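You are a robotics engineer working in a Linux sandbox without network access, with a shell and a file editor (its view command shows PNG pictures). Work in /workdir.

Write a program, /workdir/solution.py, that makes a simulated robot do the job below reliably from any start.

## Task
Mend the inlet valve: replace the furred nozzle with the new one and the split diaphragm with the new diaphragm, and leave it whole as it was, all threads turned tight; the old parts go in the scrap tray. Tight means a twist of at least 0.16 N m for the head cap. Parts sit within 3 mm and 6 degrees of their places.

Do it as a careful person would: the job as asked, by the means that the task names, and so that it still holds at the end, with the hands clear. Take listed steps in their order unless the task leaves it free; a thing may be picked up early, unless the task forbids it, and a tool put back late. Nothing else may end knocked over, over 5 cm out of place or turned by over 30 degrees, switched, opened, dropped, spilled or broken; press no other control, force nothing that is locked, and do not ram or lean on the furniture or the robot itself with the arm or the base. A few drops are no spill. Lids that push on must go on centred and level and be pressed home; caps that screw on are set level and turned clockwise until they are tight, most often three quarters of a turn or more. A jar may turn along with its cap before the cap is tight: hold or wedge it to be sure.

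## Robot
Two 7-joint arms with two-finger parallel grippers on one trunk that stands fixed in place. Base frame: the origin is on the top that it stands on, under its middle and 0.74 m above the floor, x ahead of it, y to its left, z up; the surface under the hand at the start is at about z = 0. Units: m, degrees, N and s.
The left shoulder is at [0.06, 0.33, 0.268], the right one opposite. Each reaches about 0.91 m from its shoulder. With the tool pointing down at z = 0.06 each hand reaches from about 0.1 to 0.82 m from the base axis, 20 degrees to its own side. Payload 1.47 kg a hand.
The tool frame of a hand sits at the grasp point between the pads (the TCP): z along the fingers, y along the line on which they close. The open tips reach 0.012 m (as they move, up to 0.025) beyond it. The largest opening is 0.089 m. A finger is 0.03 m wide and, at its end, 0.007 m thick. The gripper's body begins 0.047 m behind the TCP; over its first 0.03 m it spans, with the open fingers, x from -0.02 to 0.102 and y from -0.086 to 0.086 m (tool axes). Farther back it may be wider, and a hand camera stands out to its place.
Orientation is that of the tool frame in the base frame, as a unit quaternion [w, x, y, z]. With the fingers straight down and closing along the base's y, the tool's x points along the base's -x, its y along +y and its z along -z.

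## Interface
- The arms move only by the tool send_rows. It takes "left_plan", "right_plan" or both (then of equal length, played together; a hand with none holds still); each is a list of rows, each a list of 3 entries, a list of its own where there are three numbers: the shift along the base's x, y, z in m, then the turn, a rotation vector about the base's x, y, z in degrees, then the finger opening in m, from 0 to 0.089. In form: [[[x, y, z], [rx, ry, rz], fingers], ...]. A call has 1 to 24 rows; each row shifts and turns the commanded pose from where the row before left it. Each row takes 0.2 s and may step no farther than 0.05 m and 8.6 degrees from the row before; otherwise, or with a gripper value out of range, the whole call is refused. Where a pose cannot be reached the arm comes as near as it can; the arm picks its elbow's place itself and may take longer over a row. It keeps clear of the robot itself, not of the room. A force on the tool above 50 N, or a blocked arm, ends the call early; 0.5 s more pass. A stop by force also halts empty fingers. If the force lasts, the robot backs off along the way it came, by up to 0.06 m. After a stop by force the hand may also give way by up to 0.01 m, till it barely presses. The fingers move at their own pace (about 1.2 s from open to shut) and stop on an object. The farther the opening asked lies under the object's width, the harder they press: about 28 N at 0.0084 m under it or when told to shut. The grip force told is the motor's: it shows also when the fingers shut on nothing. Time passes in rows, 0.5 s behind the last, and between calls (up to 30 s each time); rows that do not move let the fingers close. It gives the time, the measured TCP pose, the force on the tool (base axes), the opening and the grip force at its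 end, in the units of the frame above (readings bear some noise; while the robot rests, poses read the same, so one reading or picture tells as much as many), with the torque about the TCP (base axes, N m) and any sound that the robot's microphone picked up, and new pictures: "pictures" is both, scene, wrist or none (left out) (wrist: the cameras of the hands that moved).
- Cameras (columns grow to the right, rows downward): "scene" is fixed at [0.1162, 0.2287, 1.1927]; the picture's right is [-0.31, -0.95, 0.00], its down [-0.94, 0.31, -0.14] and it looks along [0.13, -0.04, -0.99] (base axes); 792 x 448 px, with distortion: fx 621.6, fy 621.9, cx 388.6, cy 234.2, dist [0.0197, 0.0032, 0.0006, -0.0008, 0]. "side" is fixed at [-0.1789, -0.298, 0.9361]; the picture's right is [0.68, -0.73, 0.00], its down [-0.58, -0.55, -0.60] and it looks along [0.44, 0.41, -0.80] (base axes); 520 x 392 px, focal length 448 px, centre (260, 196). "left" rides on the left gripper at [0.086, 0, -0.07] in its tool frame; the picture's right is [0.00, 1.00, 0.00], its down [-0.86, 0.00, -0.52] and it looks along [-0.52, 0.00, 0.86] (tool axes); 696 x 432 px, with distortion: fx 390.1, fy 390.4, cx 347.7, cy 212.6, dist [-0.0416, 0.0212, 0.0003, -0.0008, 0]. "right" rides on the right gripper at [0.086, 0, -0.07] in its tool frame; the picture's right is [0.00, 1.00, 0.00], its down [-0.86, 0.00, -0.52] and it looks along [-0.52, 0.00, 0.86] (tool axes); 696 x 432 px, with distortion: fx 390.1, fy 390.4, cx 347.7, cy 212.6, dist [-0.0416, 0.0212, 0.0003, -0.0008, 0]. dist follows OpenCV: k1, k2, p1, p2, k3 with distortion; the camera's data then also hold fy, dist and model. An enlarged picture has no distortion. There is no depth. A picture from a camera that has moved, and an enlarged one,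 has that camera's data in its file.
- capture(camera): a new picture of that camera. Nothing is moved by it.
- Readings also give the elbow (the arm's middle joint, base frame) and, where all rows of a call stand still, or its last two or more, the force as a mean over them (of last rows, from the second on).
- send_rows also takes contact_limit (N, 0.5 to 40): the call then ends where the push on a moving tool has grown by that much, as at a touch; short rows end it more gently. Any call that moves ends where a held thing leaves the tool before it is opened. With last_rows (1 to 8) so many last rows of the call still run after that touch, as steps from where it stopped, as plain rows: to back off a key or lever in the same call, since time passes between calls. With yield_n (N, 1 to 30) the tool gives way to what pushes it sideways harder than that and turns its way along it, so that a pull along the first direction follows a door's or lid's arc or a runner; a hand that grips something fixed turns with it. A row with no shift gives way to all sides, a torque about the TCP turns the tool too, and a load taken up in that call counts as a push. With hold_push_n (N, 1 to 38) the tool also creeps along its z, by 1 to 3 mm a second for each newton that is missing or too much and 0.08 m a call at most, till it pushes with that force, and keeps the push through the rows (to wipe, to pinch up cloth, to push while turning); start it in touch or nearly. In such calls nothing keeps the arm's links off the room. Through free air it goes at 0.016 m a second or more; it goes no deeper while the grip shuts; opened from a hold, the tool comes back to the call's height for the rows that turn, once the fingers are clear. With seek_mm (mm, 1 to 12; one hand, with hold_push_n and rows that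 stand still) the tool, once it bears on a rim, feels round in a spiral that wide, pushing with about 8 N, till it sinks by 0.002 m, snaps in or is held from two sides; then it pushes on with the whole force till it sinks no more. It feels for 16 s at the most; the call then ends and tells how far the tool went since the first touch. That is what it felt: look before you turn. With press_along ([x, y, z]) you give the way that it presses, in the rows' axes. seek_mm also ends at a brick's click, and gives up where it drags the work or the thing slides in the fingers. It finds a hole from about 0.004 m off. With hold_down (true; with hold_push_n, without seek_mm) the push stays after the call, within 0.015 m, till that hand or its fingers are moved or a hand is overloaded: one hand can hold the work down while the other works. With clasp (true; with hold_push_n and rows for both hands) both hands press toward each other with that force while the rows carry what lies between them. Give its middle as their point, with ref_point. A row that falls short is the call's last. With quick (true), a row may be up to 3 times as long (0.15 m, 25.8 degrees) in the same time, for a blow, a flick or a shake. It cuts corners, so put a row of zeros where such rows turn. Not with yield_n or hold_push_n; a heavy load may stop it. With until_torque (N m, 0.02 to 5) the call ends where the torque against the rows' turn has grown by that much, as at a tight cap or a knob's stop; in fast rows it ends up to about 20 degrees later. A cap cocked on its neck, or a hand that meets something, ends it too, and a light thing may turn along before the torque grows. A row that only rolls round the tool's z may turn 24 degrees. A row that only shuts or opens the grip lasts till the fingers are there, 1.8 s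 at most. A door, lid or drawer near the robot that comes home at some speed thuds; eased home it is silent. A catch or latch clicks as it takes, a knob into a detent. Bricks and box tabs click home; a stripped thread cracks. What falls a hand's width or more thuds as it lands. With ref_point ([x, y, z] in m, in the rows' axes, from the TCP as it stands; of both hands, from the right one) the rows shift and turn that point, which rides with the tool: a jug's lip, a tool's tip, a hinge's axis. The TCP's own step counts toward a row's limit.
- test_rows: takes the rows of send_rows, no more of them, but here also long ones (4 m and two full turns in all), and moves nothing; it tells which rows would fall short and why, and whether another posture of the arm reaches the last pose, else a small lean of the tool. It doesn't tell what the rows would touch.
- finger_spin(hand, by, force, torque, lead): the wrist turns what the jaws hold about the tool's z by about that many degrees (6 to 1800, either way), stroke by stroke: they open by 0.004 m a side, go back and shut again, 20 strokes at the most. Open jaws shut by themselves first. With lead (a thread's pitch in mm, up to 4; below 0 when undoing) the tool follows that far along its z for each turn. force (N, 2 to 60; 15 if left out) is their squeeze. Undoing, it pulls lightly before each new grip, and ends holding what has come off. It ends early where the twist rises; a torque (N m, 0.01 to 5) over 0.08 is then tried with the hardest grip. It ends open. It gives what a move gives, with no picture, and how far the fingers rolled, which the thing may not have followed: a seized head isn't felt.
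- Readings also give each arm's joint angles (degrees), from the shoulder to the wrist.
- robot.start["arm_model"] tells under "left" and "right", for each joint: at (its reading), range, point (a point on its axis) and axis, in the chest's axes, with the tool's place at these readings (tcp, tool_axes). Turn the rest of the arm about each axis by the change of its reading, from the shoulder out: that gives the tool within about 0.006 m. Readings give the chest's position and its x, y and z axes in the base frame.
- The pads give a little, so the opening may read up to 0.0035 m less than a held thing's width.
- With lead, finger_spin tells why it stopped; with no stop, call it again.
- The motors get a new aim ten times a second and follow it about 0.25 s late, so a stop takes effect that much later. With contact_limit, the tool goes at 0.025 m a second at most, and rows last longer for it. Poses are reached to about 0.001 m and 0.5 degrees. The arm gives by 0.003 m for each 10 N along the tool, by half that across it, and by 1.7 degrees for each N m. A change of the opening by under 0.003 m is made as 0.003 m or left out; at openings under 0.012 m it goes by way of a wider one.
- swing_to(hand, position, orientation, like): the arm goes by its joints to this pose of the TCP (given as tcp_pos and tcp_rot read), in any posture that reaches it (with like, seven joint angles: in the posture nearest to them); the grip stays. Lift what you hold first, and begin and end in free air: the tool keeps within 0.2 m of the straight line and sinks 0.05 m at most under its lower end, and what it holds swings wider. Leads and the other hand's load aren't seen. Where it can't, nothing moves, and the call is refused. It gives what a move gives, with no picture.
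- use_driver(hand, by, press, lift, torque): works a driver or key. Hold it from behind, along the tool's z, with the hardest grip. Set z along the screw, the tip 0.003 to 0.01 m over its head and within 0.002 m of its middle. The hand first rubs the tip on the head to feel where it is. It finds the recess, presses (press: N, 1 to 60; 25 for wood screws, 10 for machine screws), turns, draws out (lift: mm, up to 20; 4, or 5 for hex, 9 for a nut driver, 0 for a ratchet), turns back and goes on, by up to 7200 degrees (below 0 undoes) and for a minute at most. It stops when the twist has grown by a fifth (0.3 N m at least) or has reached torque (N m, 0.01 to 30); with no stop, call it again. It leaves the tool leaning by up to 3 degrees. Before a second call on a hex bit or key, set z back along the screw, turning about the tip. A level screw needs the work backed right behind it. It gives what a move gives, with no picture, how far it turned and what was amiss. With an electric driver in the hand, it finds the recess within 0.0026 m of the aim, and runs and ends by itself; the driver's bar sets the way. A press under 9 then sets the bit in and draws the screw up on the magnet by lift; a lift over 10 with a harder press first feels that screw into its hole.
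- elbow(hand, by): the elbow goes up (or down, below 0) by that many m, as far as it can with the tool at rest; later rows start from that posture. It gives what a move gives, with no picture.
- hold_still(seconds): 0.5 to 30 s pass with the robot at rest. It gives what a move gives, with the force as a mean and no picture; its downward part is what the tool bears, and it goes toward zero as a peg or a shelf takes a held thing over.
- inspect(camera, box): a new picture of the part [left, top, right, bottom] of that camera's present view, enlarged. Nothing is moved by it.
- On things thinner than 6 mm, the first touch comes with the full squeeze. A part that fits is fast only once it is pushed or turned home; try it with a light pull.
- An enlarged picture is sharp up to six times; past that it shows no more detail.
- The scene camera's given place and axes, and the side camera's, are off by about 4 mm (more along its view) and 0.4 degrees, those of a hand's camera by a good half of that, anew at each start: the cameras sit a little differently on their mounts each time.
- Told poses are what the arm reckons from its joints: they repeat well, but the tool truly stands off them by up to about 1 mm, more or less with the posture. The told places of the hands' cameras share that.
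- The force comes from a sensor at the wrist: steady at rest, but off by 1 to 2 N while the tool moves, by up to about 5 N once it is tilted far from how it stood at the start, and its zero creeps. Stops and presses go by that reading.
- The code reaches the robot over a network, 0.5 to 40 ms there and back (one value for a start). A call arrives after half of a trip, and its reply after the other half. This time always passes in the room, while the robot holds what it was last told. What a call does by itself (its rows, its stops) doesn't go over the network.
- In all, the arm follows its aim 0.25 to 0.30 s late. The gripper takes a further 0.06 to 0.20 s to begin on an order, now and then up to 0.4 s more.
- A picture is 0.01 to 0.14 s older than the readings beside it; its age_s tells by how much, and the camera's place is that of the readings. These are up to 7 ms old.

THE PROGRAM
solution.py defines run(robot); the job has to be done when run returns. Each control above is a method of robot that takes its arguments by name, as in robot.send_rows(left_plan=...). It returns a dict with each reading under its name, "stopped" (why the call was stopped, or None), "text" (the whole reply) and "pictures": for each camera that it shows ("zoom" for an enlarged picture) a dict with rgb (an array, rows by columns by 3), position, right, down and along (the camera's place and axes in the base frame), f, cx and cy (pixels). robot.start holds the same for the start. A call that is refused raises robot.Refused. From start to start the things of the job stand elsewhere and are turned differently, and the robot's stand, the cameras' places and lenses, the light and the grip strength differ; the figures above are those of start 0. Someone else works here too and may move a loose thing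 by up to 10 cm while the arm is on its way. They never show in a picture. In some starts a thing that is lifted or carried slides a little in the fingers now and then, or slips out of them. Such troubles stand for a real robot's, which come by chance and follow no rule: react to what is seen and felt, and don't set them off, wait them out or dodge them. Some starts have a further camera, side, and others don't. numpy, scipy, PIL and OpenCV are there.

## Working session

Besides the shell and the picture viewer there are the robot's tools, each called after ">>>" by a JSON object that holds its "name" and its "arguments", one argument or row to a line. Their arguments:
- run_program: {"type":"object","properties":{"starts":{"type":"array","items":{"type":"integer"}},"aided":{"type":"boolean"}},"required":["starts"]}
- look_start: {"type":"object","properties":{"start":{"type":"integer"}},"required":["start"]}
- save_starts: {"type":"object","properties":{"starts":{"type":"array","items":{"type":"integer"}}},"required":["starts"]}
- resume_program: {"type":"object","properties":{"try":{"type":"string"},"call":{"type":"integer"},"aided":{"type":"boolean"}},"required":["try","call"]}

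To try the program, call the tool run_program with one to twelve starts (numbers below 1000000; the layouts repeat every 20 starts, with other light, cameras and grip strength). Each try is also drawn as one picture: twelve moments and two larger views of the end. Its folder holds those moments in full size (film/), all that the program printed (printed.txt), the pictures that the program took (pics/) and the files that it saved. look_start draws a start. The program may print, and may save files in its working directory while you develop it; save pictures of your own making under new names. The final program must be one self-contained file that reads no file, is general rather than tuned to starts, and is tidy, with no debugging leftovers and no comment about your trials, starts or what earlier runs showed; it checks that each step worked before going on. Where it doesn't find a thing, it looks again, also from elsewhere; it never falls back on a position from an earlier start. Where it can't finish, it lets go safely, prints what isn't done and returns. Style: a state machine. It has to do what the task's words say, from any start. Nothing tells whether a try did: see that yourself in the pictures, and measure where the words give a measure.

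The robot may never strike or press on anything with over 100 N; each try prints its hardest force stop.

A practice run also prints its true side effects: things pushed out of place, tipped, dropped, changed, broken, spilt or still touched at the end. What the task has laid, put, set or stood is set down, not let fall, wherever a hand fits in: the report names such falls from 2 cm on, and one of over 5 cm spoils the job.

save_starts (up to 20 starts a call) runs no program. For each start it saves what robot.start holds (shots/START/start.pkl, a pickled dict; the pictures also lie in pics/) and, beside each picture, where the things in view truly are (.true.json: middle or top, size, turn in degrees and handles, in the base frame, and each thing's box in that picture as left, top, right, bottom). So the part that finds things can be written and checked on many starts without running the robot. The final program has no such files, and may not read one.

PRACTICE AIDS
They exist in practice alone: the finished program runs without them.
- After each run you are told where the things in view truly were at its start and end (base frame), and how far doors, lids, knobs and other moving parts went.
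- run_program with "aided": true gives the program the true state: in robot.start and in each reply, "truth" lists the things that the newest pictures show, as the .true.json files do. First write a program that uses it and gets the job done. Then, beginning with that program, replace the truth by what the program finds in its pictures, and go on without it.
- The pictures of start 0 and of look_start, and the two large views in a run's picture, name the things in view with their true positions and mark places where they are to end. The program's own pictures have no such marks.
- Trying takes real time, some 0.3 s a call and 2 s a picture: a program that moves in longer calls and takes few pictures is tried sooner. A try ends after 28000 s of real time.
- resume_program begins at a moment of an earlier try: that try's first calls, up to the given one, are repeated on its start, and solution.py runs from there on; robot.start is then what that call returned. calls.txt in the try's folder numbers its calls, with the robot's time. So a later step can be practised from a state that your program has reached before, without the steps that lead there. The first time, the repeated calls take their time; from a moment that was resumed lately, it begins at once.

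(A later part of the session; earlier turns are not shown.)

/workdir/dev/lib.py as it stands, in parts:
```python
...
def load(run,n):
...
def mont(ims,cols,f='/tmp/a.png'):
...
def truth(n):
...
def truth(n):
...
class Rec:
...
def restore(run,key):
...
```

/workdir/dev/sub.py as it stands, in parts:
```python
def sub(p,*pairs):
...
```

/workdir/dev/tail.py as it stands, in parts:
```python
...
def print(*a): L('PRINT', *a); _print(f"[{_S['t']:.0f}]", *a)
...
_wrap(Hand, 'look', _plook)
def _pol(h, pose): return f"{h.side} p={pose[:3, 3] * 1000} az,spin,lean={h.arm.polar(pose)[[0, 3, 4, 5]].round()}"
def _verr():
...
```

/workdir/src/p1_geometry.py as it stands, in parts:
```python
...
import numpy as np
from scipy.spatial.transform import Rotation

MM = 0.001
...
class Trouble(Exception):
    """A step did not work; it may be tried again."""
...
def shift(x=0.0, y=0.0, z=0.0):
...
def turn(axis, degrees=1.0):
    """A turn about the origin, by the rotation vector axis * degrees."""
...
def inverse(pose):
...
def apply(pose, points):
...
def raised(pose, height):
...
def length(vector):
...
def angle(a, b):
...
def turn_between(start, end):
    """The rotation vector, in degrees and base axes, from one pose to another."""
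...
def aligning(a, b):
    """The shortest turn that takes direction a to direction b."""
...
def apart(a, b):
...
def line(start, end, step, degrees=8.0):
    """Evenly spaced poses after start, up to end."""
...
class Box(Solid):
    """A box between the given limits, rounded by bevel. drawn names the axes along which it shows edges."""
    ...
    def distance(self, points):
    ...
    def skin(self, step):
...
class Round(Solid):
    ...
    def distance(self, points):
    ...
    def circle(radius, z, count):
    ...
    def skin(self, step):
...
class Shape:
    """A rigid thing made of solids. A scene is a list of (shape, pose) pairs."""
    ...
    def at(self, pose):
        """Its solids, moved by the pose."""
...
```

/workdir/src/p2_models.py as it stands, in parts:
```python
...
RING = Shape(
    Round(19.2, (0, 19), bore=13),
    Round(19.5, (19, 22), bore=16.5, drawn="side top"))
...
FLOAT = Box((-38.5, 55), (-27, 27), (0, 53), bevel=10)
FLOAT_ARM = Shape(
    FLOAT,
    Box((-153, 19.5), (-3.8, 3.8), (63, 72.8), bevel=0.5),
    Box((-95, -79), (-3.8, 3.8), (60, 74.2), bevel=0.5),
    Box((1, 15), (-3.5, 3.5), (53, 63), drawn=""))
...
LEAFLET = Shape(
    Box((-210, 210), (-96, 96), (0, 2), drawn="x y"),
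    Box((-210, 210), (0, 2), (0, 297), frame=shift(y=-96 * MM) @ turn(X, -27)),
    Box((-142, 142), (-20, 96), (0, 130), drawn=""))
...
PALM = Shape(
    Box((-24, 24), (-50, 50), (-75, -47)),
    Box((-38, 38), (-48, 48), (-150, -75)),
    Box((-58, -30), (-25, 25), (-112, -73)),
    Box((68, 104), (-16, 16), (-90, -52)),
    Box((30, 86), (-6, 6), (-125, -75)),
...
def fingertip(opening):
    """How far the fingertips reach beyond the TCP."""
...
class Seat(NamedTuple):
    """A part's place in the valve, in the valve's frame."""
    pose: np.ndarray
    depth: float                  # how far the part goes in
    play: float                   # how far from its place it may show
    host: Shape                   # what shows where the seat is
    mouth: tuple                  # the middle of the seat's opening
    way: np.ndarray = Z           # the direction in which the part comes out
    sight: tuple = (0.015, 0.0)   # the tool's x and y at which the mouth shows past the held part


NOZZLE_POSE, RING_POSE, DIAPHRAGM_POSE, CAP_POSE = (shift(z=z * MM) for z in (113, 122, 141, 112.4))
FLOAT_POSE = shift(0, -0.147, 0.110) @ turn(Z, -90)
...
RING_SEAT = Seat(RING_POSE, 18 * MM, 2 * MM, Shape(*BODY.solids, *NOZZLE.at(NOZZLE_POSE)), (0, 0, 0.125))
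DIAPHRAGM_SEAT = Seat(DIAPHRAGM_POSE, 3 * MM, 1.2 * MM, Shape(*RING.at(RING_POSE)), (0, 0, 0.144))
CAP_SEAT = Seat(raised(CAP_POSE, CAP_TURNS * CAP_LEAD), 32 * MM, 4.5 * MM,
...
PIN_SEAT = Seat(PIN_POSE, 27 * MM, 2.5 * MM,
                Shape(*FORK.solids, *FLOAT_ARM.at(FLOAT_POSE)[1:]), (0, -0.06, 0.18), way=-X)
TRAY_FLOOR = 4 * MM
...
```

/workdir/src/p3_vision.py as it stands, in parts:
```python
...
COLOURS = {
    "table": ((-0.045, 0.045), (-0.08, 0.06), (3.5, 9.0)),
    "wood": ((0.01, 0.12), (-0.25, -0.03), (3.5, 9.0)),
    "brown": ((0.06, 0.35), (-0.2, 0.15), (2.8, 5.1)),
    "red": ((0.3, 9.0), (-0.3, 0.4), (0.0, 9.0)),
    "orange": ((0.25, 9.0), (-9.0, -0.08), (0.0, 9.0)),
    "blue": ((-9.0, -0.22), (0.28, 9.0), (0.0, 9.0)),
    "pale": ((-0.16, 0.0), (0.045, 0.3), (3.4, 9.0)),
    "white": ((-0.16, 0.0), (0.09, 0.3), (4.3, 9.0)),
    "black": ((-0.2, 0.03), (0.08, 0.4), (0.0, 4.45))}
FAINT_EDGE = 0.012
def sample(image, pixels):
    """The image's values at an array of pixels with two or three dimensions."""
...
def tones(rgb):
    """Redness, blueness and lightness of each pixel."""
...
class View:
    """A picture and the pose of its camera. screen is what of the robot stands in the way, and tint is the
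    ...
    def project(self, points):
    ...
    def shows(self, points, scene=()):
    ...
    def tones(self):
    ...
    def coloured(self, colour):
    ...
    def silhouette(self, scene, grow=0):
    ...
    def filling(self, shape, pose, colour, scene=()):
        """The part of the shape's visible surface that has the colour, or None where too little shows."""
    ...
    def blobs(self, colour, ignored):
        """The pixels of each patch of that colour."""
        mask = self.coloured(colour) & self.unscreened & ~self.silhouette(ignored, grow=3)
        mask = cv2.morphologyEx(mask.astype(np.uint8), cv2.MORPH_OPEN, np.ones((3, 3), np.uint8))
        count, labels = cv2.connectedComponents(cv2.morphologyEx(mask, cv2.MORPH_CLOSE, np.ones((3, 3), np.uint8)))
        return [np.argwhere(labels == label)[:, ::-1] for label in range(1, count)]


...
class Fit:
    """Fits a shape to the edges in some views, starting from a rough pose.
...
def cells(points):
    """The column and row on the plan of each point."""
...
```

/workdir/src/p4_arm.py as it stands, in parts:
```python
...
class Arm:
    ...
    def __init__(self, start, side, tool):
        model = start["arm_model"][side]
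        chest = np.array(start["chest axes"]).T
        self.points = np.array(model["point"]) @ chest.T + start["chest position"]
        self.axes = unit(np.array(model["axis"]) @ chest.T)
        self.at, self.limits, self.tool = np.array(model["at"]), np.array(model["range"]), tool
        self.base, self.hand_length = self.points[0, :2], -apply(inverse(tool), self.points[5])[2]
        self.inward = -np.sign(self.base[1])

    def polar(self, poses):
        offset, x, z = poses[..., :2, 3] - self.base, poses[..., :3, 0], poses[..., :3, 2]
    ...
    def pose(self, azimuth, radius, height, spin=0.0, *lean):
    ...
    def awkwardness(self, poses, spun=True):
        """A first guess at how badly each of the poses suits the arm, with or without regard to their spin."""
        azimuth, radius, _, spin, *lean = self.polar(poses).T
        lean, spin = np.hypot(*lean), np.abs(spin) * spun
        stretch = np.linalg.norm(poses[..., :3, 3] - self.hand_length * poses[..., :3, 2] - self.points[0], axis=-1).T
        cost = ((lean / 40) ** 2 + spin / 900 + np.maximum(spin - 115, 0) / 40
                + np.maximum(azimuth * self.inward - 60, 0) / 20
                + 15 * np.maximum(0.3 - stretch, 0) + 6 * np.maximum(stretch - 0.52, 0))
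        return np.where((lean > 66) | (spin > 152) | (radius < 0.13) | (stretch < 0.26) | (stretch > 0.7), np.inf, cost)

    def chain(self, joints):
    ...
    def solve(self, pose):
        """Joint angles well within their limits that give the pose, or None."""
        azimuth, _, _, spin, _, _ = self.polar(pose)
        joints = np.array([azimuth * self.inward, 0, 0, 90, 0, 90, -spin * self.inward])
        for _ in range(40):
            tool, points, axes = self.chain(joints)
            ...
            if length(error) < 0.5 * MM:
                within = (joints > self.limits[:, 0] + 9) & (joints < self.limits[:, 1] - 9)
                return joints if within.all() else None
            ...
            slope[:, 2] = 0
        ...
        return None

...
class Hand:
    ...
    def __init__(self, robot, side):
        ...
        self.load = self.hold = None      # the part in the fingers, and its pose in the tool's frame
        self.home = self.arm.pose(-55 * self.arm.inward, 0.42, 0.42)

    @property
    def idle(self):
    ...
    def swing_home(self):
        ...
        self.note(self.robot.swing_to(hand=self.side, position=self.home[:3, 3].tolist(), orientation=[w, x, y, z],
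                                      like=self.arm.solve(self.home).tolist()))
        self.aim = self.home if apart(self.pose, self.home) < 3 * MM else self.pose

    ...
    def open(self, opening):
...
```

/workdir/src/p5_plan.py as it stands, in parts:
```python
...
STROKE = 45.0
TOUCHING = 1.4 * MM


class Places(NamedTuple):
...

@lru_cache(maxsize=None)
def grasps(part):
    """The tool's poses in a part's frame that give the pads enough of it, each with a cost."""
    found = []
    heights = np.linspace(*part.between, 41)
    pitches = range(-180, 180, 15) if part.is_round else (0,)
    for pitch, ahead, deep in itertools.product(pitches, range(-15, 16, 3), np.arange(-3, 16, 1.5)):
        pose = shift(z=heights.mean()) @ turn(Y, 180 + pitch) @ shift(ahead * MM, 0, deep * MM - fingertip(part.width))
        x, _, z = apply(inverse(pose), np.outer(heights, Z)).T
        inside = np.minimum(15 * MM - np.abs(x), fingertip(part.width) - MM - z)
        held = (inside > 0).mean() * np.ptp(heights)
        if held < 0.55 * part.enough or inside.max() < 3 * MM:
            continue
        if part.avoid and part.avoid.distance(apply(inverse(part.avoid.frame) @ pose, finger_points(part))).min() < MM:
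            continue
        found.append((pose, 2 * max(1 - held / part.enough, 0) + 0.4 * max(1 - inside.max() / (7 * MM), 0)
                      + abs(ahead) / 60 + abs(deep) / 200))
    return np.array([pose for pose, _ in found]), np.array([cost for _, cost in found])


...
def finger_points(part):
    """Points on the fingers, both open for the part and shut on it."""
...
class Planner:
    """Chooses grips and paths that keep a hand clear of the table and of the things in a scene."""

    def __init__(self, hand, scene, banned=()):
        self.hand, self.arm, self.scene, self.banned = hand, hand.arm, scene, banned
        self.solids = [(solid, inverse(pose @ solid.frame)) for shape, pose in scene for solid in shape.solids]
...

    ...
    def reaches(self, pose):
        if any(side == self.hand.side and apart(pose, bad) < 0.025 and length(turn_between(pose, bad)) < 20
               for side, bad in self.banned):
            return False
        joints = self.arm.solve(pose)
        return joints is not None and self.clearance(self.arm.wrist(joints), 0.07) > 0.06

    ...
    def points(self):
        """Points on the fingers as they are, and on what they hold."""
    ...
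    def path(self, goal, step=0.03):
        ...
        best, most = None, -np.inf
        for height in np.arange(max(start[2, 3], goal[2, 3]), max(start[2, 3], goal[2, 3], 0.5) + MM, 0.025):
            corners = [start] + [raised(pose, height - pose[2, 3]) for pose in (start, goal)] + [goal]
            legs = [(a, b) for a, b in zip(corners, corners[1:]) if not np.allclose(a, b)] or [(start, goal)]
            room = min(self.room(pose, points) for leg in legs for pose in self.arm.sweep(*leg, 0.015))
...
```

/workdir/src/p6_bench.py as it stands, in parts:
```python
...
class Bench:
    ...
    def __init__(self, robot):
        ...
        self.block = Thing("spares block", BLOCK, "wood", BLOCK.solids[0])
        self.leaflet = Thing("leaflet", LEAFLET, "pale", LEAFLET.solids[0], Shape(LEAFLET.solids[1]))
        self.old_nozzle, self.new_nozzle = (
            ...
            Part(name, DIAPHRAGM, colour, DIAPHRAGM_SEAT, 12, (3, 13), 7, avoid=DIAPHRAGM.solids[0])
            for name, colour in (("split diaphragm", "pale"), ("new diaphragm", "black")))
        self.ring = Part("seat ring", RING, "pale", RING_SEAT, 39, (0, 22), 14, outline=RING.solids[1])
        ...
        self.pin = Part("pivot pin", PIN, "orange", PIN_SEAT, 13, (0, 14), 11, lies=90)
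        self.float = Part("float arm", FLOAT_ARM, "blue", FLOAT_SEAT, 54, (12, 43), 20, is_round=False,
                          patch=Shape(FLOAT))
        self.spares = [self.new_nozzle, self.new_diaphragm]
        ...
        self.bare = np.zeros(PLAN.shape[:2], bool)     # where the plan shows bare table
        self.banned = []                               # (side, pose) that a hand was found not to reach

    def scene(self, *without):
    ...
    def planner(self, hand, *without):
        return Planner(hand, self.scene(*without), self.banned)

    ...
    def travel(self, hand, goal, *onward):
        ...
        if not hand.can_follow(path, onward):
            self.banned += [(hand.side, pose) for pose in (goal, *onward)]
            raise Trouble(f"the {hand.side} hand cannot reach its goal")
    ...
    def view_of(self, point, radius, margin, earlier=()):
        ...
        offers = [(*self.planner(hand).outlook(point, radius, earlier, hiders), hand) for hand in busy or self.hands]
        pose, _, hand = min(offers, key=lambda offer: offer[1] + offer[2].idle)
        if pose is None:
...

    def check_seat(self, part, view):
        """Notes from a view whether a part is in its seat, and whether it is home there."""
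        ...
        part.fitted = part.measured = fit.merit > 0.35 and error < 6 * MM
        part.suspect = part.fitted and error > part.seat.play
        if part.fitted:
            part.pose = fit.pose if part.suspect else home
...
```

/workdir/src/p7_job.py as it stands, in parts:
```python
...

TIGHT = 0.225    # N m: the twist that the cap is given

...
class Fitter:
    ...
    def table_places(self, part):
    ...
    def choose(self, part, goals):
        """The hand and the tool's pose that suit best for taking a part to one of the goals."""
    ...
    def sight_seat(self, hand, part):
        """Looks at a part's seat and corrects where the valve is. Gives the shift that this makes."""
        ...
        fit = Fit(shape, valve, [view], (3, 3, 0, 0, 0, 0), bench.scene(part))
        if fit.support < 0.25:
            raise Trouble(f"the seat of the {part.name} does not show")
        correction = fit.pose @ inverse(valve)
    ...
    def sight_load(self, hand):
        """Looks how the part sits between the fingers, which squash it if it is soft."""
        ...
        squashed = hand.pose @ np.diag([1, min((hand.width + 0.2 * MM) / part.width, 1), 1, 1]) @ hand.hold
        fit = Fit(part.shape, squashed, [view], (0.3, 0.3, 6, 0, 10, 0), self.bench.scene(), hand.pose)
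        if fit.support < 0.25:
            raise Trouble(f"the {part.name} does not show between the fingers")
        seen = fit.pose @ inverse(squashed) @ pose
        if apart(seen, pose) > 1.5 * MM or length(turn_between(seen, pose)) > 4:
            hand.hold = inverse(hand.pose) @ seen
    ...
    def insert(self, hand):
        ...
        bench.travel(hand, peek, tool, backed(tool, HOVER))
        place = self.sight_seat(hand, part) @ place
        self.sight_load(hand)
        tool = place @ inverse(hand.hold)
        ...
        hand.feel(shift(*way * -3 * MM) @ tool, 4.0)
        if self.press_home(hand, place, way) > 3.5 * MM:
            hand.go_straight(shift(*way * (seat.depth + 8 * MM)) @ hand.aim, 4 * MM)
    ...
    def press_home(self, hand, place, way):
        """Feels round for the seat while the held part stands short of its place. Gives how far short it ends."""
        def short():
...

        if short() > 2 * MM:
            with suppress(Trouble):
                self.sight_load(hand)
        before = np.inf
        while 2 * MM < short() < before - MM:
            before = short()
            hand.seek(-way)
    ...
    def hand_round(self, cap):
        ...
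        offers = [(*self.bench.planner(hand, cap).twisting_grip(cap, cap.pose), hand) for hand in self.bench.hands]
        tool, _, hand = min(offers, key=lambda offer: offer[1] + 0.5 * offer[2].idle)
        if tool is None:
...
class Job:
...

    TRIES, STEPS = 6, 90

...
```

View /tmp/a.png

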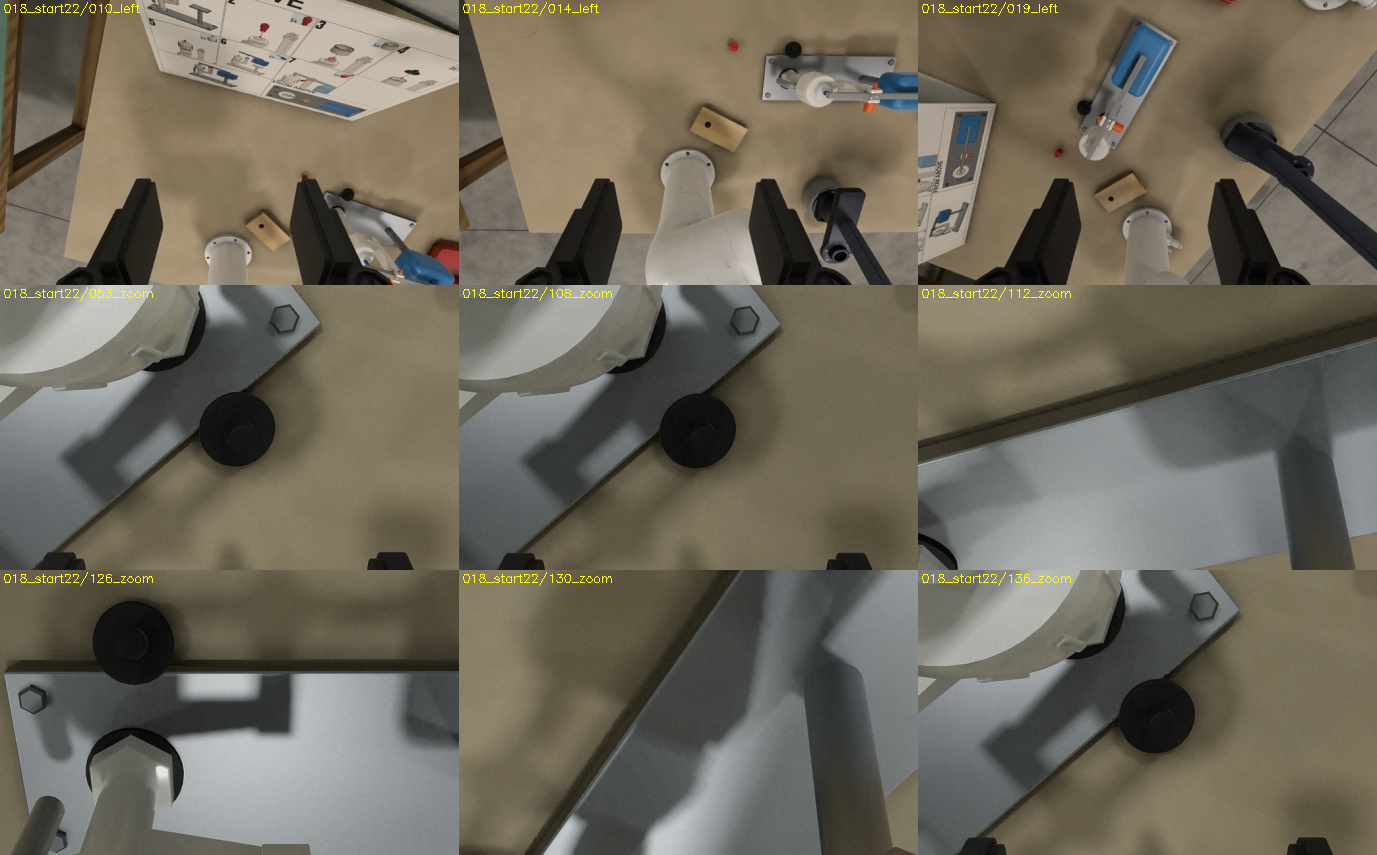

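```bash
cd /workdir; grep -h -A1 SHORT runs/018_start*/log.txt | grep -v "^--" | sed 's/.*fall short row//; s/.*cannot/   @/; s/[0-9, ]*(row [0-9]*://; s/; no clear.*//; s/; another posture.*/ (other posture)/; s/az,spin,lean//' | paste - - | sed 's/  */ /g' | cut -c1-190 | sort | uniq; cat > dev/t28.py <<'E'
exec(open('/workdir/dev/lib.py').read())
p=load('018_start22',53); v=View(p,tint=(0.117,-0.22)); t=v.tones
print(t[225,360],t[230,180],t[150,280],t[330,60]); print([len(b) for b in v.blobs('black',[]) if len(b)>200], v.coloured('black')[225,360])
L=[]
for d in sorted(glob.glob('/workdir/runs/018_start*')):
    R=Rec(d)
    for k,f in enumerate(R.f):
        if f.get('support',0)>0.75 and 'name' in f:
            r=R[k]
            for v in r['views']:
                if f['name'] in ('valve','leaflet','scrap tray','spares block'): continue
                sh=r['shape'] if f['name']!='float arm' else Shape(FLOAT)
                pts=apply(r['pose'],sh.skin(length(sh.size)/25)); pts=pts[v.shows(pts,[(r['shape'],r['pose']),*r['scene']])]
                if len(pts)<12: continue
                x=sample(v.tones,v.project(pts)); L.append((f['name'],*(np.median(x,0)-(*v.tint,0)),v.filling(sh,r['pose'],f['colour'],r['scene']) or 0))
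for n in sorted({l[0] for l in L}):
    a=np.array([l[1:] for l in L if l[0]==n]); print(n,len(a)); print(np.percentile(a,[0,10,50,90,100],axis=0).T)
print(COLOURS)
E
python3 dev/t28.py
```

```text
 the arm is stretched; short by 0.01 m and 1.0 degrees (other posture)	 @ right p=[260. 241. 79.9] =[71. 4. -0. -0.]
 the arm is stretched; short by 0.011 m and 1.0 degrees (other posture)	 @ right p=[260. 241. 79.9] =[ 71. -26. -0. 0.]
 the arm is stretched; short by 0.012 m and 2.0 degrees (other posture)	 @ right p=[260. 241. 79.9] =[71. 79. -0. -0.]
 the arm is stretched; short by 0.02 m and 1.0 degrees	 @ right p=[192.6 289.2 85.3] =[ 78. -92. -8. 10.]
 the arm is stretched; short by 0.02 m and 2.0 degrees (other posture)	 @ right p=[495.3 183.1 130.7] =[ 50. 50. 15. -13.]
 the arm is stretched; short by 0.03 m and 4.0 degrees (other posture)	 @ right p=[258.5 243.6 79.9] =[71. 49. -0. -0.]
 the arm is stretched; short by 0.077 m and 4.0 degrees (other posture)	 @ right p=[257.1 240.2 79.9] =[ 71. -56. 0. 0.]
 the arm would meet the other arm; short by 0.001 m and 11.0 degrees	 @ right p=[192.8 214.3 130.7] =[76. 84. 20. -2.]
 the arm would meet the other arm; short by 0.001 m and 4.0 degrees	 @ right p=[176.9 195.5 130.7] =[ 77. 43. 14. -15.]
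 the arm would meet the other arm; short by 0.002 m and 12.0 degrees	 @ right p=[181.7 187.2 201.7] =[ 77. 43. 14. -15.]
 the arm would meet the other arm; short by 0.002 m and 8.0 degrees	 @ right p=[165.2 191.1 130.7] =[ 79. 21. 7. -19.]
 the arm would meet the other arm; short by 0.004 m and 1.0 degrees (other posture)	 @ left p=[ 136.4 -168.8 79.9] =[-81. -54. -0. 0.]
 the arm would meet the other arm; short by 0.004 m and 8.0 degrees	 @ right p=[160.3 234.6 135.6] =[80. 0. -0. 0.]
 the arm would meet the other arm; short by 0.007 m and 2.0 degrees (other posture)	 @ right p=[319.9 261.7 135.2] =[ 66. 54. 16. -12.]
 the arm would meet the other arm; short by 0.008 m and 4.0 degrees (other posture)	 @ right p=[295. 257.3 135.2] =[ 68. 12. 4. -20.]
 the arm would meet the other arm; short by 0.012 m and 8.0 degrees (other posture)	 @ right p=[283. 261.7 135.2] =[ 69. -9. -3. -20.]
 the arm would meet the other arm; short by 0.013 m and 5.0 degrees (other posture)	 @ right p=[234.5 218.2 135.2] =[ 72. -32. -11. -17.]
 the arm would meet the other arm; short by 0.013 m and 8.0 degrees (other posture)	 @ right p=[293.4 248. 206.2] =[ 68. 12. 4. -20.]
 the arm would meet the other arm; short by 0.022 m and 0.0 degrees (other posture)	 @ right p=[132.3 134.9 135.6] =[81. -1. 0. 0.]
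 the arm would meet the other arm; short by 0.029 m and 0.0 degrees (other posture)	 @ left p=[ 140.4 -153.8 79.9] =[-81. 6. -0. 0.]
 the arm would meet the other arm; short by 0.03 m and 0.0 degrees (other posture)	 @ right p=[254.8 232. 81.2] =[ 71. -11. -3. -15.]
 the arm would meet the other arm; short by 0.034 m and 4.0 degrees (other posture)	 @ left p=[ 140.4 -171.2 79.9] =[-81. -24. -0. 0.]
 the arm would meet the other arm; short by 0.044 m and 0.0 degrees (other posture)	 @ left p=[ 133.7 -162.5 79.9] =[-81. -99. 0. 0.]
 the arm would meet the robot's body; short by 0.003 m and 5.0 degrees	 @ right p=[140.9 195.4 130.7] =[ 81. -21. -7. -19.]
[-0.02 -0.04  3.38] [-0.04 -0.03  4.25] [-0.03 -0.03  4.28] [-0.04  0.01  4.71]
[40242, 1040, 1382, 1088] True
float arm 39
[[-0.56 -0.53 -0.46 -0.39 -0.35]
 [ 0.38  0.4   0.43  0.46  0.48]
 [ 4.19  4.37  4.59  4.76  4.93]
 [ 0.64  0.65  0.72  0.76  0.8 ]]
furred nozzle 17
[[ 0.21  0.24  0.31  0.41  0.51]
 [-0.09 -0.08 -0.07 -0.05 -0.01]
 [ 3.56  3.7   4.18  4.49  4.63]
 [ 0.37  0.4   0.58  0.76  0.93]]
head cap 41
[[-0.06 -0.06 -0.05 -0.04 -0.04]
 [ 0.08  0.1   0.1   0.11  0.13]
 [ 4.74  4.87  5.02  5.11  5.16]
 [ 0.37  0.48  0.58  0.63  0.75]]
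new diaphragm 129
[[-0.1  -0.08 -0.06 -0.05  0.  ]
 [-0.01  0.12  0.14  0.16  0.17]
 [ 3.08  3.48  3.81  4.16  4.43]
 [ 0.21  0.62  0.73  0.82  0.96]]
new nozzle 124
[[ 0.53  0.72  0.87  0.96  1.02]
 [-0.1  -0.08 -0.06 -0.03  0.11]
 [ 3.71  3.96  4.18  4.37  4.71]
 [ 0.76  0.79  0.88  0.94  0.98]]
pivot pin 23
[[ 0.36  0.42  0.66  0.73  0.74]
 [-0.58 -0.55 -0.5  -0.21 -0.19]
 [ 3.77  4.02  4.35  4.66  4.84]
 [ 0.67  0.71  0.95  0.97  0.98]]
seat ring 33
[[-0.05 -0.04 -0.04 -0.03 -0.03]
 [ 0.01  0.03  0.04  0.06  0.08]
 [ 4.47  4.62  4.87  5.11  5.16]
 [ 0.31  0.39  0.48  0.75  0.91]]
split diaphragm 29
[[-0.02 -0.01  0.02  0.1   0.11]
 [ 0.05  0.08  0.09  0.1   0.11]
 [ 3.92  4.13  4.54  4.61  4.64]
 [ 0.24  0.41  0.47  0.52  0.61]]
{'table': ((-0.045, 0.045), (-0.08, 0.06), (3.5, 9.0)), 'wood': ((0.01, 0.12), (-0.25, -0.03), (3.5, 9.0)), 'brown': ((0.06, 0.35), (-0.2, 0.15), (2.8, 5.1)), 'red': ((0.3, 9.0), (-0.3, 0.4), (0.0, 9.0)), 'orange': ((0.25, 9.0), (-9.0, -0.08), (0.0, 9.0)), 'blue': ((-9.0, -0.22), (0.28, 9.0), (0.0, 9.0)), 'pale': ((-0.16, 0.0), (0.045, 0.3), (3.4, 9.0)), 'white': ((-0.16, 0.0), (0.09, 0.3), (4.3, 9.0)), 'black': ((-0.2, 0.03), (0.08, 0.4), (0.0, 4.45))}
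```

```bash
cd /workdir; cat > dev/t29.py <<'E'
exec(open('/workdir/dev/lib.py').read())
job=restore('018_start39','PUT_ASIDE float arm'); b=job.bench; a=b.hands[0].arm
print(a.limits.T,a.hand_length,a.points)
for r in (0.1,0.13,0.16,0.2,0.24):
    for z in (0.03,0.08,0.153):
        p=a.pose(30,r,z,50); j=a.solve(p); s=length(p[:3,3]-a.hand_length*p[:3,2]-a.points[0]); print(r,z,round(s,3),j)
for n in range(20): print(n,truth(n)['head cap']['centre'][:2],truth(n)['new nozzle']['centre'][:2],truth(n)['new diaphragm']['centre'][:2],truth(n)['scrap tray']['centre'][:2])
E
python3 dev/t29.py
```

```text
[[-175. -116. -175.   -3. -175.  -95. -175.]
 [ 175.  118.  175.  181.  175.  178.  175.]] 0.24669999999999997 [[ 0.06 -0.33  0.27]
 [ 0.06 -0.33  0.27]
 [ 0.01 -0.22  0.53]
 [ 0.04 -0.25  0.55]
 [ 0.31 -0.44  0.69]
 [ 0.31 -0.44  0.69]
 [ 0.37 -0.48  0.6 ]]
0.1 0.03 0.1 None
0.1 0.08 0.116 None
0.1 0.153 0.165 None
0.13 0.03 0.13 None
0.13 0.08 0.143 None
0.13 0.153 0.185 None
0.16 0.03 0.16 None
0.16 0.08 0.17 None
0.16 0.153 0.207 None
0.2 0.03 0.2 None
0.2 0.08 0.208 None
0.2 0.153 0.24 [ 30.01 -57.88   0.   171.89   0.05  66.03 -49.99]
0.24 0.03 0.24 None
0.24 0.08 0.247 None
0.24 0.153 0.274 [ 30.01 -44.46   0.   166.21   0.05  58.29 -49.99]
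0 [0.33, 0.175] [0.488, 0.216] [0.261, 0.242] [0.253, -0.18]
1 [0.28, -0.025] [0.383, 0.048] [0.263, 0.045] [0.197, -0.349]
2 [0.28, 0.125] [0.34, 0.242] [0.337, 0.122] [0.247, -0.258]
3 [0.33, 0.075] [0.432, -0.035] [0.254, -0.015] [0.397, -0.235]
4 [0.33, -0.075] [0.454, -0.153] [0.386, 0.153] [0.247, -0.447]
5 [0.33, 0.175] [0.251, 0.089] [0.416, 0.256] [0.242, -0.195]
6 [0.33, 0.175] [0.193, 0.054] [0.267, 0.128] [0.45, -0.175]
7 [0.33, 0.075] [0.51, 0.004] [0.212, 0.272] [0.233, -0.29]
8 [0.18, -0.025] [0.165, 0.222] [0.081, 0.193] [0.201, -0.351]
9 [0.23, -0.025] [0.105, -0.006] [0.143, -0.162] [0.316, -0.355]
10 [0.33, 0.175] [0.191, 0.203] [0.404, 0.104] [0.181, -0.096]
11 [0.28, 0.025] [0.346, -0.074] [0.174, -0.086] [0.231, -0.282]
12 [0.33, -0.025] [0.39, 0.156] [0.325, 0.262] [0.245, -0.323]
13 [0.23, 0.125] [0.17, 0.235] [0.276, 0.351] [0.15, -0.177]
14 [0.28, 0.025] [0.253, 0.295] [0.322, 0.289] [0.38, -0.358]
15 [0.33, 0.025] [0.379, 0.112] [0.393, 0.244] [0.318, -0.342]
16 [0.28, 0.025] [0.262, 0.3] [0.341, 0.244] [0.217, -0.304]
17 [0.28, 0.025] [0.134, 0.126] [0.301, 0.294] [0.201, -0.323]
18 [0.33, 0.125] [0.37, 0.326] [0.285, 0.27] [0.253, -0.196]
19 [0.23, -0.075] [0.306, 0.115] [0.133, 0.028] [0.221, -0.437]
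```

```bash
cd /workdir; cat > /tmp/ed.py <<'E'
exec(open('/workdir/dev/sub.py').read())
sub('src/p2_models.py',
("""    Box((-153, 19.5), (-3.8, 3.8), (63, 72.8), bevel=0.5),
    Box((-95, -79), (-3.8, 3.8), (60, 74.2), bevel=0.5),""",
"""    Box((-153, 19.5), (-4.05, 4.05), (63, 72.8), bevel=0.7),
    Box((-95, -79), (-4.05, 4.05), (60, 74.2), bevel=0.7),"""),
("""    sight: tuple = (0.015, 0.0)   # the tool's x and y at which the mouth shows past the held part
""","""    sight: tuple = (0.015, 0.0)   # the tool's x and y at which the mouth shows past the held part
    short: float = 5 * MM         # how far short of its place a touch may come when the part is in
    askew: float = 0.0            # the tilt, in degrees, that shows it to be caught on the rim, if that can happen
"""),
("DIAPHRAGM_SEAT = Seat(DIAPHRAGM_POSE, 3 * MM, 1.2 * MM, Shape(*RING.at(RING_POSE)), (0, 0, 0.144))",
 "DIAPHRAGM_SEAT = Seat(DIAPHRAGM_POSE, 3 * MM, 2.2 * MM, Shape(*RING.at(RING_POSE)), (0, 0, 0.144), askew=3.7)"),
("(0, -0.06, 0.18), way=-X)","(0, -0.06, 0.18), way=-X, short=2 * MM)"),
)
sub('src/p3_vision.py',
('''"brown": ((0.06, 0.35),''','''"brown": ((0.08, 0.5),'''),
('''    "pale": ((-0.16, 0.0), (0.045, 0.3), (3.4, 9.0)),
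    "white": ((-0.16, 0.0), (0.09, 0.3), (4.3, 9.0)),
    "black": ((-0.2, 0.03), (0.08, 0.4), (0.0, 4.45))}''',
'''    "pale": ((-0.16, -0.02), (0.02, 0.3), (4.0, 9.0)),
    "grey": ((-0.16, 0.16), (0.045, 0.3), (3.4, 4.9)),
    "white": ((-0.16, -0.02), (0.07, 0.3), (4.3, 9.0)),
    "black": ((-0.2, 0.03), (0.08, 0.4), (0.0, 4.5))}'''),
('''        """The pixels of each patch of that colour."""
        mask = self.coloured(colour) & self.unscreened & ~self.silhouette(ignored, grow=3)
        mask = cv2.morphologyEx(mask.astype(np.uint8), cv2.MORPH_OPEN, np.ones((3, 3), np.uint8))
        count, labels = cv2.connectedComponents(cv2.morphologyEx(mask, cv2.MORPH_CLOSE, np.ones((3, 3), np.uint8)))
        return [np.argwhere(labels == label)[:, ::-1] for label in range(1, count)]
''','''        """The pixels of each patch of that colour. A dark colour is also told from shadows by darker limits."""
        coloured = self.coloured(colour) & self.unscreened & ~self.silhouette(ignored, grow=3)
        lightest, blobs = COLOURS[colour][2][1], []
        for limit in lightest - np.arange(0.0, 1.0, 0.3 if lightest < 5 else 1.0):
            mask = (coloured & (self.tones[..., 2] < limit)).astype(np.uint8)
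            for operation in (cv2.MORPH_OPEN, cv2.MORPH_CLOSE):
                mask = cv2.morphologyEx(mask, operation, np.ones((3, 3), np.uint8))
            labels = ndimage.label(mask)[0]
            blobs += [np.column_stack(cells[::-1]) for cells in ndimage.value_indices(labels, ignore_value=0).values()]
        return blobs
'''))
sub('src/p1_geometry.py',("from scipy.spatial","from scipy import ndimage\nfrom scipy.spatial"))
sub('src/p4_arm.py',
("""        self.inward = -np.sign(self.base[1])
""","""        self.inward = -np.sign(self.base[1])
        self.refused = []     # poses that it was found not to reach
"""),
("""        cost = ((lean / 40) ** 2 + spin / 900 + np.maximum(spin - 115, 0) / 40
                + np.maximum(azimuth * self.inward - 60, 0) / 20
                + 15 * np.maximum(0.3 - stretch, 0) + 6 * np.maximum(stretch - 0.52, 0))
        return np.where((lean > 66) | (spin > 152) | (radius < 0.13) | (stretch < 0.26) | (stretch > 0.7), np.inf, cost)
""","""        other_arm = np.linalg.norm(poses[..., :2, 3] - self.base * (1, -1), axis=-1).T
        refusals = sum(np.linalg.norm(poses[..., :3, 3] - bad[:3, 3], axis=-1).T < 0.1 for bad in self.refused)
        cost = ((lean / 40) ** 2 + spin / 900 + np.maximum(spin - 115, 0) / 40
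                + np.maximum(azimuth * self.inward - 60, 0) / 15 + 25 * np.maximum(0.34 - other_arm, 0)
                + 15 * np.maximum(0.29 - stretch, 0) + 6 * np.maximum(stretch - 0.52, 0) + 0.4 * refusals)
        beyond = (lean > 66) | (spin > 152) | (radius < 0.13) | (stretch < 0.235) | (stretch > 0.7)
        return np.where(beyond, np.inf, cost)
"""),
("""        \"\"\"Joint angles well within their limits that give the pose, or None.\"\"\"
""","""        \"\"\"Joint angles well within their limits that give the pose, or None.\"\"\"
        if any(apart(pose, bad) < 0.025 and length(turn_between(pose, bad)) < 20 for bad in self.refused):
            return None
"""),
("(joints > self.limits[:, 0] + 9) & (joints < self.limits[:, 1] - 9)","(joints > self.limits[:, 0] + 7) & (joints < self.limits[:, 1] - 7)"),
("""        self.home = self.arm.pose(-55 * self.arm.inward, 0.42, 0.42)
""","""        self.home = self.arm.pose(-55 * self.arm.inward, 0.42, 0.42)
        self.home_joints = self.arm.solve(self.home).tolist()
"""),
("like=self.arm.solve(self.home).tolist()))","like=self.home_joints))"),
)
sub('src/p5_plan.py',
("def __init__(self, hand, scene, banned=()):\n        self.hand, self.arm, self.scene, self.banned = hand, hand.arm, scene, banned",
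 "def __init__(self, hand, scene):\n        self.hand, self.arm = hand, hand.arm"),
("""        if any(side == self.hand.side and apart(pose, bad) < 0.025 and length(turn_between(pose, bad)) < 20
               for side, bad in self.banned):
            return False
""",""),
("""    pitches = range(-180, 180, 15) if part.is_round else (0,)
    for pitch, ahead, deep in itertools.product(pitches, range(-15, 16, 3), np.arange(-3, 16, 1.5)):
        pose = shift(z=heights.mean()) @ turn(Y, 180 + pitch) @ shift(ahead * MM, 0, deep * MM - fingertip(part.width))
""","""    turns = [(0, pitch) for pitch in range(-180, 180, 15)] if part.is_round else FLOAT_GRASPS
    for (flip, pitch), ahead, deep in itertools.product(turns, range(-15, 16, 3), np.arange(-3, 16, 1.5)):
        pose = (shift(z=heights.mean()) @ turn(Z, flip) @ turn(Y, 180 + pitch)
                @ shift(ahead * MM, 0, deep * MM - fingertip(part.width)))
"""),
("+ abs(ahead) / 60 + abs(deep) / 200))","+ abs(ahead) / 60 + abs(deep) / 200 + flip / 90))"),
("TOUCHING = 1.4 * MM\n","TOUCHING = 1.4 * MM\nFLOAT_GRASPS = ((0, 0), (0, 20), (180, 0), (180, 20), (180, 35))    # turns that keep the camera off the float's arm\n"),
("""        for height in np.arange(max(start[2, 3], goal[2, 3]), max(start[2, 3], goal[2, 3], 0.5) + MM, 0.025):
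            corners = [start] + [raised(pose, height - pose[2, 3]) for pose in (start, goal)] + [goal]
""","""        for height in np.arange(min(max(start[2, 3], goal[2, 3]), 0.24), 0.51, 0.025):
            corners = [start] + [raised(pose, max(height - pose[2, 3], 0)) for pose in (start, goal)] + [goal]
"""),
)
sub('src/p6_bench.py',
('("split diaphragm", "pale")','("split diaphragm", "grey")'),
('"pale", LEAFLET.solids[0]','"white", LEAFLET.solids[0]'),
("        self.banned = []                               # (side, pose) that a hand was found not to reach\n",""),
("Planner(hand, self.scene(*without), self.banned)","Planner(hand, self.scene(*without))"),
("self.banned += [(hand.side, pose) for pose in (goal, *onward)]","hand.arm.refused += [goal, *onward]"),
("key=lambda offer: offer[1] + offer[2].idle)","key=lambda offer: offer[1] + 0.5 * offer[2].idle)"),
("""        part.suspect = part.fitted and error > part.seat.play
""","""        part.suspect = part.fitted and (error > part.seat.play or self.askew(part, home, view))
"""),
("""    def check_seat(self""","""    def askew(self, part, home, view):
        if not part.seat.askew:
            return False
        fit = Fit(part.shape, home, [view], (4, 4, 0, 8, 8, 0), self.scene(part))
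        return angle(fit.pose[:3, 2], home[:3, 2]) > part.seat.askew

    def check_seat(self"""),
)
sub('src/p7_job.py',
("TIGHT = 0.225 ","TIGHT = 0.25 "),
("""        fit = Fit(part.shape, squashed, [view], (0.3, 0.3, 6, 0, 10, 0), self.bench.scene(), hand.pose)
""","""        across = hand.pose[:3, 1]
        falling = aligning(hand.pose[:3, 2], across * across[2] - Z) @ hand.pose
        fit = Fit(part.shape, squashed, [view], (0.3, 0.3, 6, 0, 10, 0), self.bench.scene(), falling)
"""),
("apart(seen, pose) > 1.5 * MM or","apart(seen, pose) > 2 * MM or"),
("if self.press_home(hand, place, way) > 3.5 * MM:","if self.press_home(hand, place, way) > seat.short + 1.5 * MM:"),
("""        if short() > 2 * MM:
            with suppress(Trouble):
                self.sight_load(hand)
        before = np.inf
        while 2 * MM < short() < before - MM:
""","""        allowed, before = hand.load.seat.short, np.inf
        if short() > allowed:
            with suppress(Trouble):
                self.sight_load(hand)
        while allowed < short() < before - MM:
"""),
("TRIES, STEPS = 6, 90","TRIES, STEPS = 8, 100"),
)
E
python3 /tmp/ed.py; python3 -c "import scipy; print(scipy.__version__)"; cat > dev/t30.py <<'E'
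exec(open('/workdir/dev/lib.py').read())
job=restore('018_start39','PUT_ASIDE float arm'); b=job.bench; f=job.fitter
for flip,pitch in FLOAT_GRASPS+((0,-20),(180,-20)):
  o=[]
  for ahead in (-15,0,15):
    for deep in (-3,15):
      pose=shift(z=.0275)@turn(Z,flip)@turn(Y,180+pitch)@shift(ahead*MM,0,deep*MM-fingertip(.054))
      pts=apply(pose,PALM.skin(5*MM)); o.append(min(s.distance(apply(inverse(s.frame),pts)).min() for s in FLOAT_ARM.solids)*1000)
  print(flip,pitch,np.array(o))
t=time.time(); h,tool=f.choose(b.float,f.table_places(b.float)); print(time.time()-t,h.side,h.arm.polar(tool),apply(inverse(tool),b.float.middle)*1000)
E
python3 dev/t30.py
```

```text
1.16.1
0 0 [26.54  8.54 26.54  8.54 26.54  8.54]
0 20 [22.87  5.09 22.92  5.29 22.87  5.08]
180 0 [26.54  8.54 26.54  8.54 26.54  8.54]
180 20 [ 8.87 -4.05 14.   -2.92 19.13  2.21]
180 35 [-4.05 -4.05 -0.22 -4.05  8.39 -4.05]
0 -20 [-1.76 -1.76 -1.76 -2.92 -1.76 -4.05]
180 -20 [22.87  5.08 22.92  5.29 22.87  5.09]
0.7290060520172119 right [32.19  0.2   0.15 58.02 -0.    0.  ] [49.    0.    6.24]
```

```bash
cd /workdir; cat > /tmp/ed.py <<'E'
exec(open('/workdir/dev/sub.py').read())
sub('src/p5_plan.py',
("FLOAT_GRASPS = ((0, 0), (0, 20), (180, 0), (180, 20), (180, 35))    # turns that keep the camera off the float's arm\n",""),
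("""    turns = [(0, pitch) for pitch in range(-180, 180, 15)] if part.is_round else FLOAT_GRASPS
    for (flip, pitch), ahead, deep in itertools.product(turns, range(-15, 16, 3), np.arange(-3, 16, 1.5)):
""","""    flips, pitches = ((0,), range(-180, 180, 15)) if part.is_round else ((0, 180), (-15, 0, 15))
    for flip, pitch, ahead, deep in itertools.product(flips, pitches, range(-15, 16, 3), np.arange(-3, 16, 1.5)):
"""),
("""        if held < 0.55 * part.enough or inside.max() < 3 * MM:
            continue
        if part.avoid and part.avoid.distance(apply(inverse(part.avoid.frame) @ pose, finger_points(part))).min() < MM:
            continue
""","""        if held < 0.55 * part.enough or inside.max() < 3 * MM or (part.avoid and fouls(part, pose)):
            continue
"""),
("""@lru_cache(maxsize=None)
def grasps""","""def fouls(part, pose):
    \"\"\"Whether the hand, at a pose in a part's frame, comes too near what it has to avoid of that part.\"\"\"
    local = inverse(part.avoid.frame) @ pose
    return any(part.avoid.distance(apply(local, points)).min() < gap
               for points, gap in ((finger_points(part), MM), (PALM.skin(14 * MM), 7 * MM)))


@lru_cache(maxsize=None)
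def grasps"""))
sub('src/p6_bench.py',("""(12, 43), 20, is_round=False,
                          patch=Shape(FLOAT))""","""(12, 43), 20, is_round=False,
                          avoid=FLOAT_ARM.solids[1], patch=Shape(FLOAT))"""))
sub('src/p7_job.py',
("        if fit.support < 0.25:\n            raise Trouble(f\"the seat","        if fit.support < 0.25 or fit.share < 0.15:\n            raise Trouble(f\"the seat"),
("        place = self.sight_seat(hand, part) @ place\n","        with suppress(Trouble):\n            place = self.sight_seat(hand, part) @ place\n"))
E
python3 /tmp/ed.py; cat > dev/t28.py <<'E'
exec(open('/workdir/dev/lib.py').read())
import matplotlib; matplotlib.use('Agg'); import matplotlib.pyplot as plt
E
python3 dev/t28.py; cat > dev/t28.py <<'E'
exec(open('/workdir/dev/lib.py').read())
D={}
rng=np.random.default_rng(0)
for d in sorted(glob.glob('/workdir/runs/018_start*')):
    R=Rec(d); V=None
    for k,f in enumerate(R.f):
        if f.get('support',0)>0.7 and 'name' in f:
            r=R[k]
            if f['name']=='valve': V=r['pose']
            for v in r['views']:
                def add(n,pts):
                    if len(pts)>12: D.setdefault(n,[]).append(sample(v.tones,v.project(pts[rng.integers(0,len(pts),60)]))-(*v.tint,0))
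                sh=r['shape'] if f['name']!='float arm' else Shape(FLOAT)
                if f['name']=='leaflet': sh=Shape(LEAFLET.solids[1])
                if f['name']!='valve':
                    pts=apply(r['pose'],sh.skin(length(sh.size)/25)); add(f['name'],pts[v.shows(pts,[(r['shape'],r['pose']),*r['scene']])])
                if V is not None and f['name'] not in ('leaflet','scrap tray','spares block'):
                    sc=[(r['shape'],r['pose']),*r['scene']]
                    pts=apply(V,np.c_[rng.uniform(-.04,.04,300),rng.uniform(-.21,.045,300),np.full(300,.0063)]); add('plate',pts[v.shows(pts,sc)])
                    pts=np.c_[rng.uniform(.12,.5,300),rng.uniform(-.5,.5,300),np.full(300,.0003)]; add('table',pts[v.shows(pts,sc)])
pickle.dump(D,open('/tmp/tones.pkl','wb'))
ims=[]
for n in ('table','plate','seat ring','head cap','split diaphragm','new diaphragm','leaflet','furred nozzle'):
    a=np.vstack(D[n]); im=np.full((400,400,3),255,np.uint8)
    for g in np.arange(-.3,.31,.1):
        c=int(200+g*600); cv2.line(im,(c,0),(c,399),(200,200,200) if abs(g)>.01 else (0,0,0)); cv2.line(im,(0,c),(399,c),(200,200,200) if abs(g)>.01 else (0,0,0))
    for r_,b_,l in a[rng.integers(0,len(a),3000)]:
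        t=np.clip((l-3.3)/2,0,1); cv2.circle(im,(int(200+r_*600),int(200-b_*600)),1,(int(255*(1-t)),0,int(255*t)),-1)
    cv2.putText(im,n,(4,16),0,.6,(0,0,0),1); ims.append(im)
mont(ims,4)
E
python3 dev/t28.py
```

```text
Traceback (most recent call last):
  File "/workdir/dev/t28.py", line 2, in <module>
    import matplotlib; matplotlib.use('Agg'); import matplotlib.pyplot as plt
    ^^^^^^^^^^^^^^^^^
ModuleNotFoundError: No module named 'matplotlib'
```

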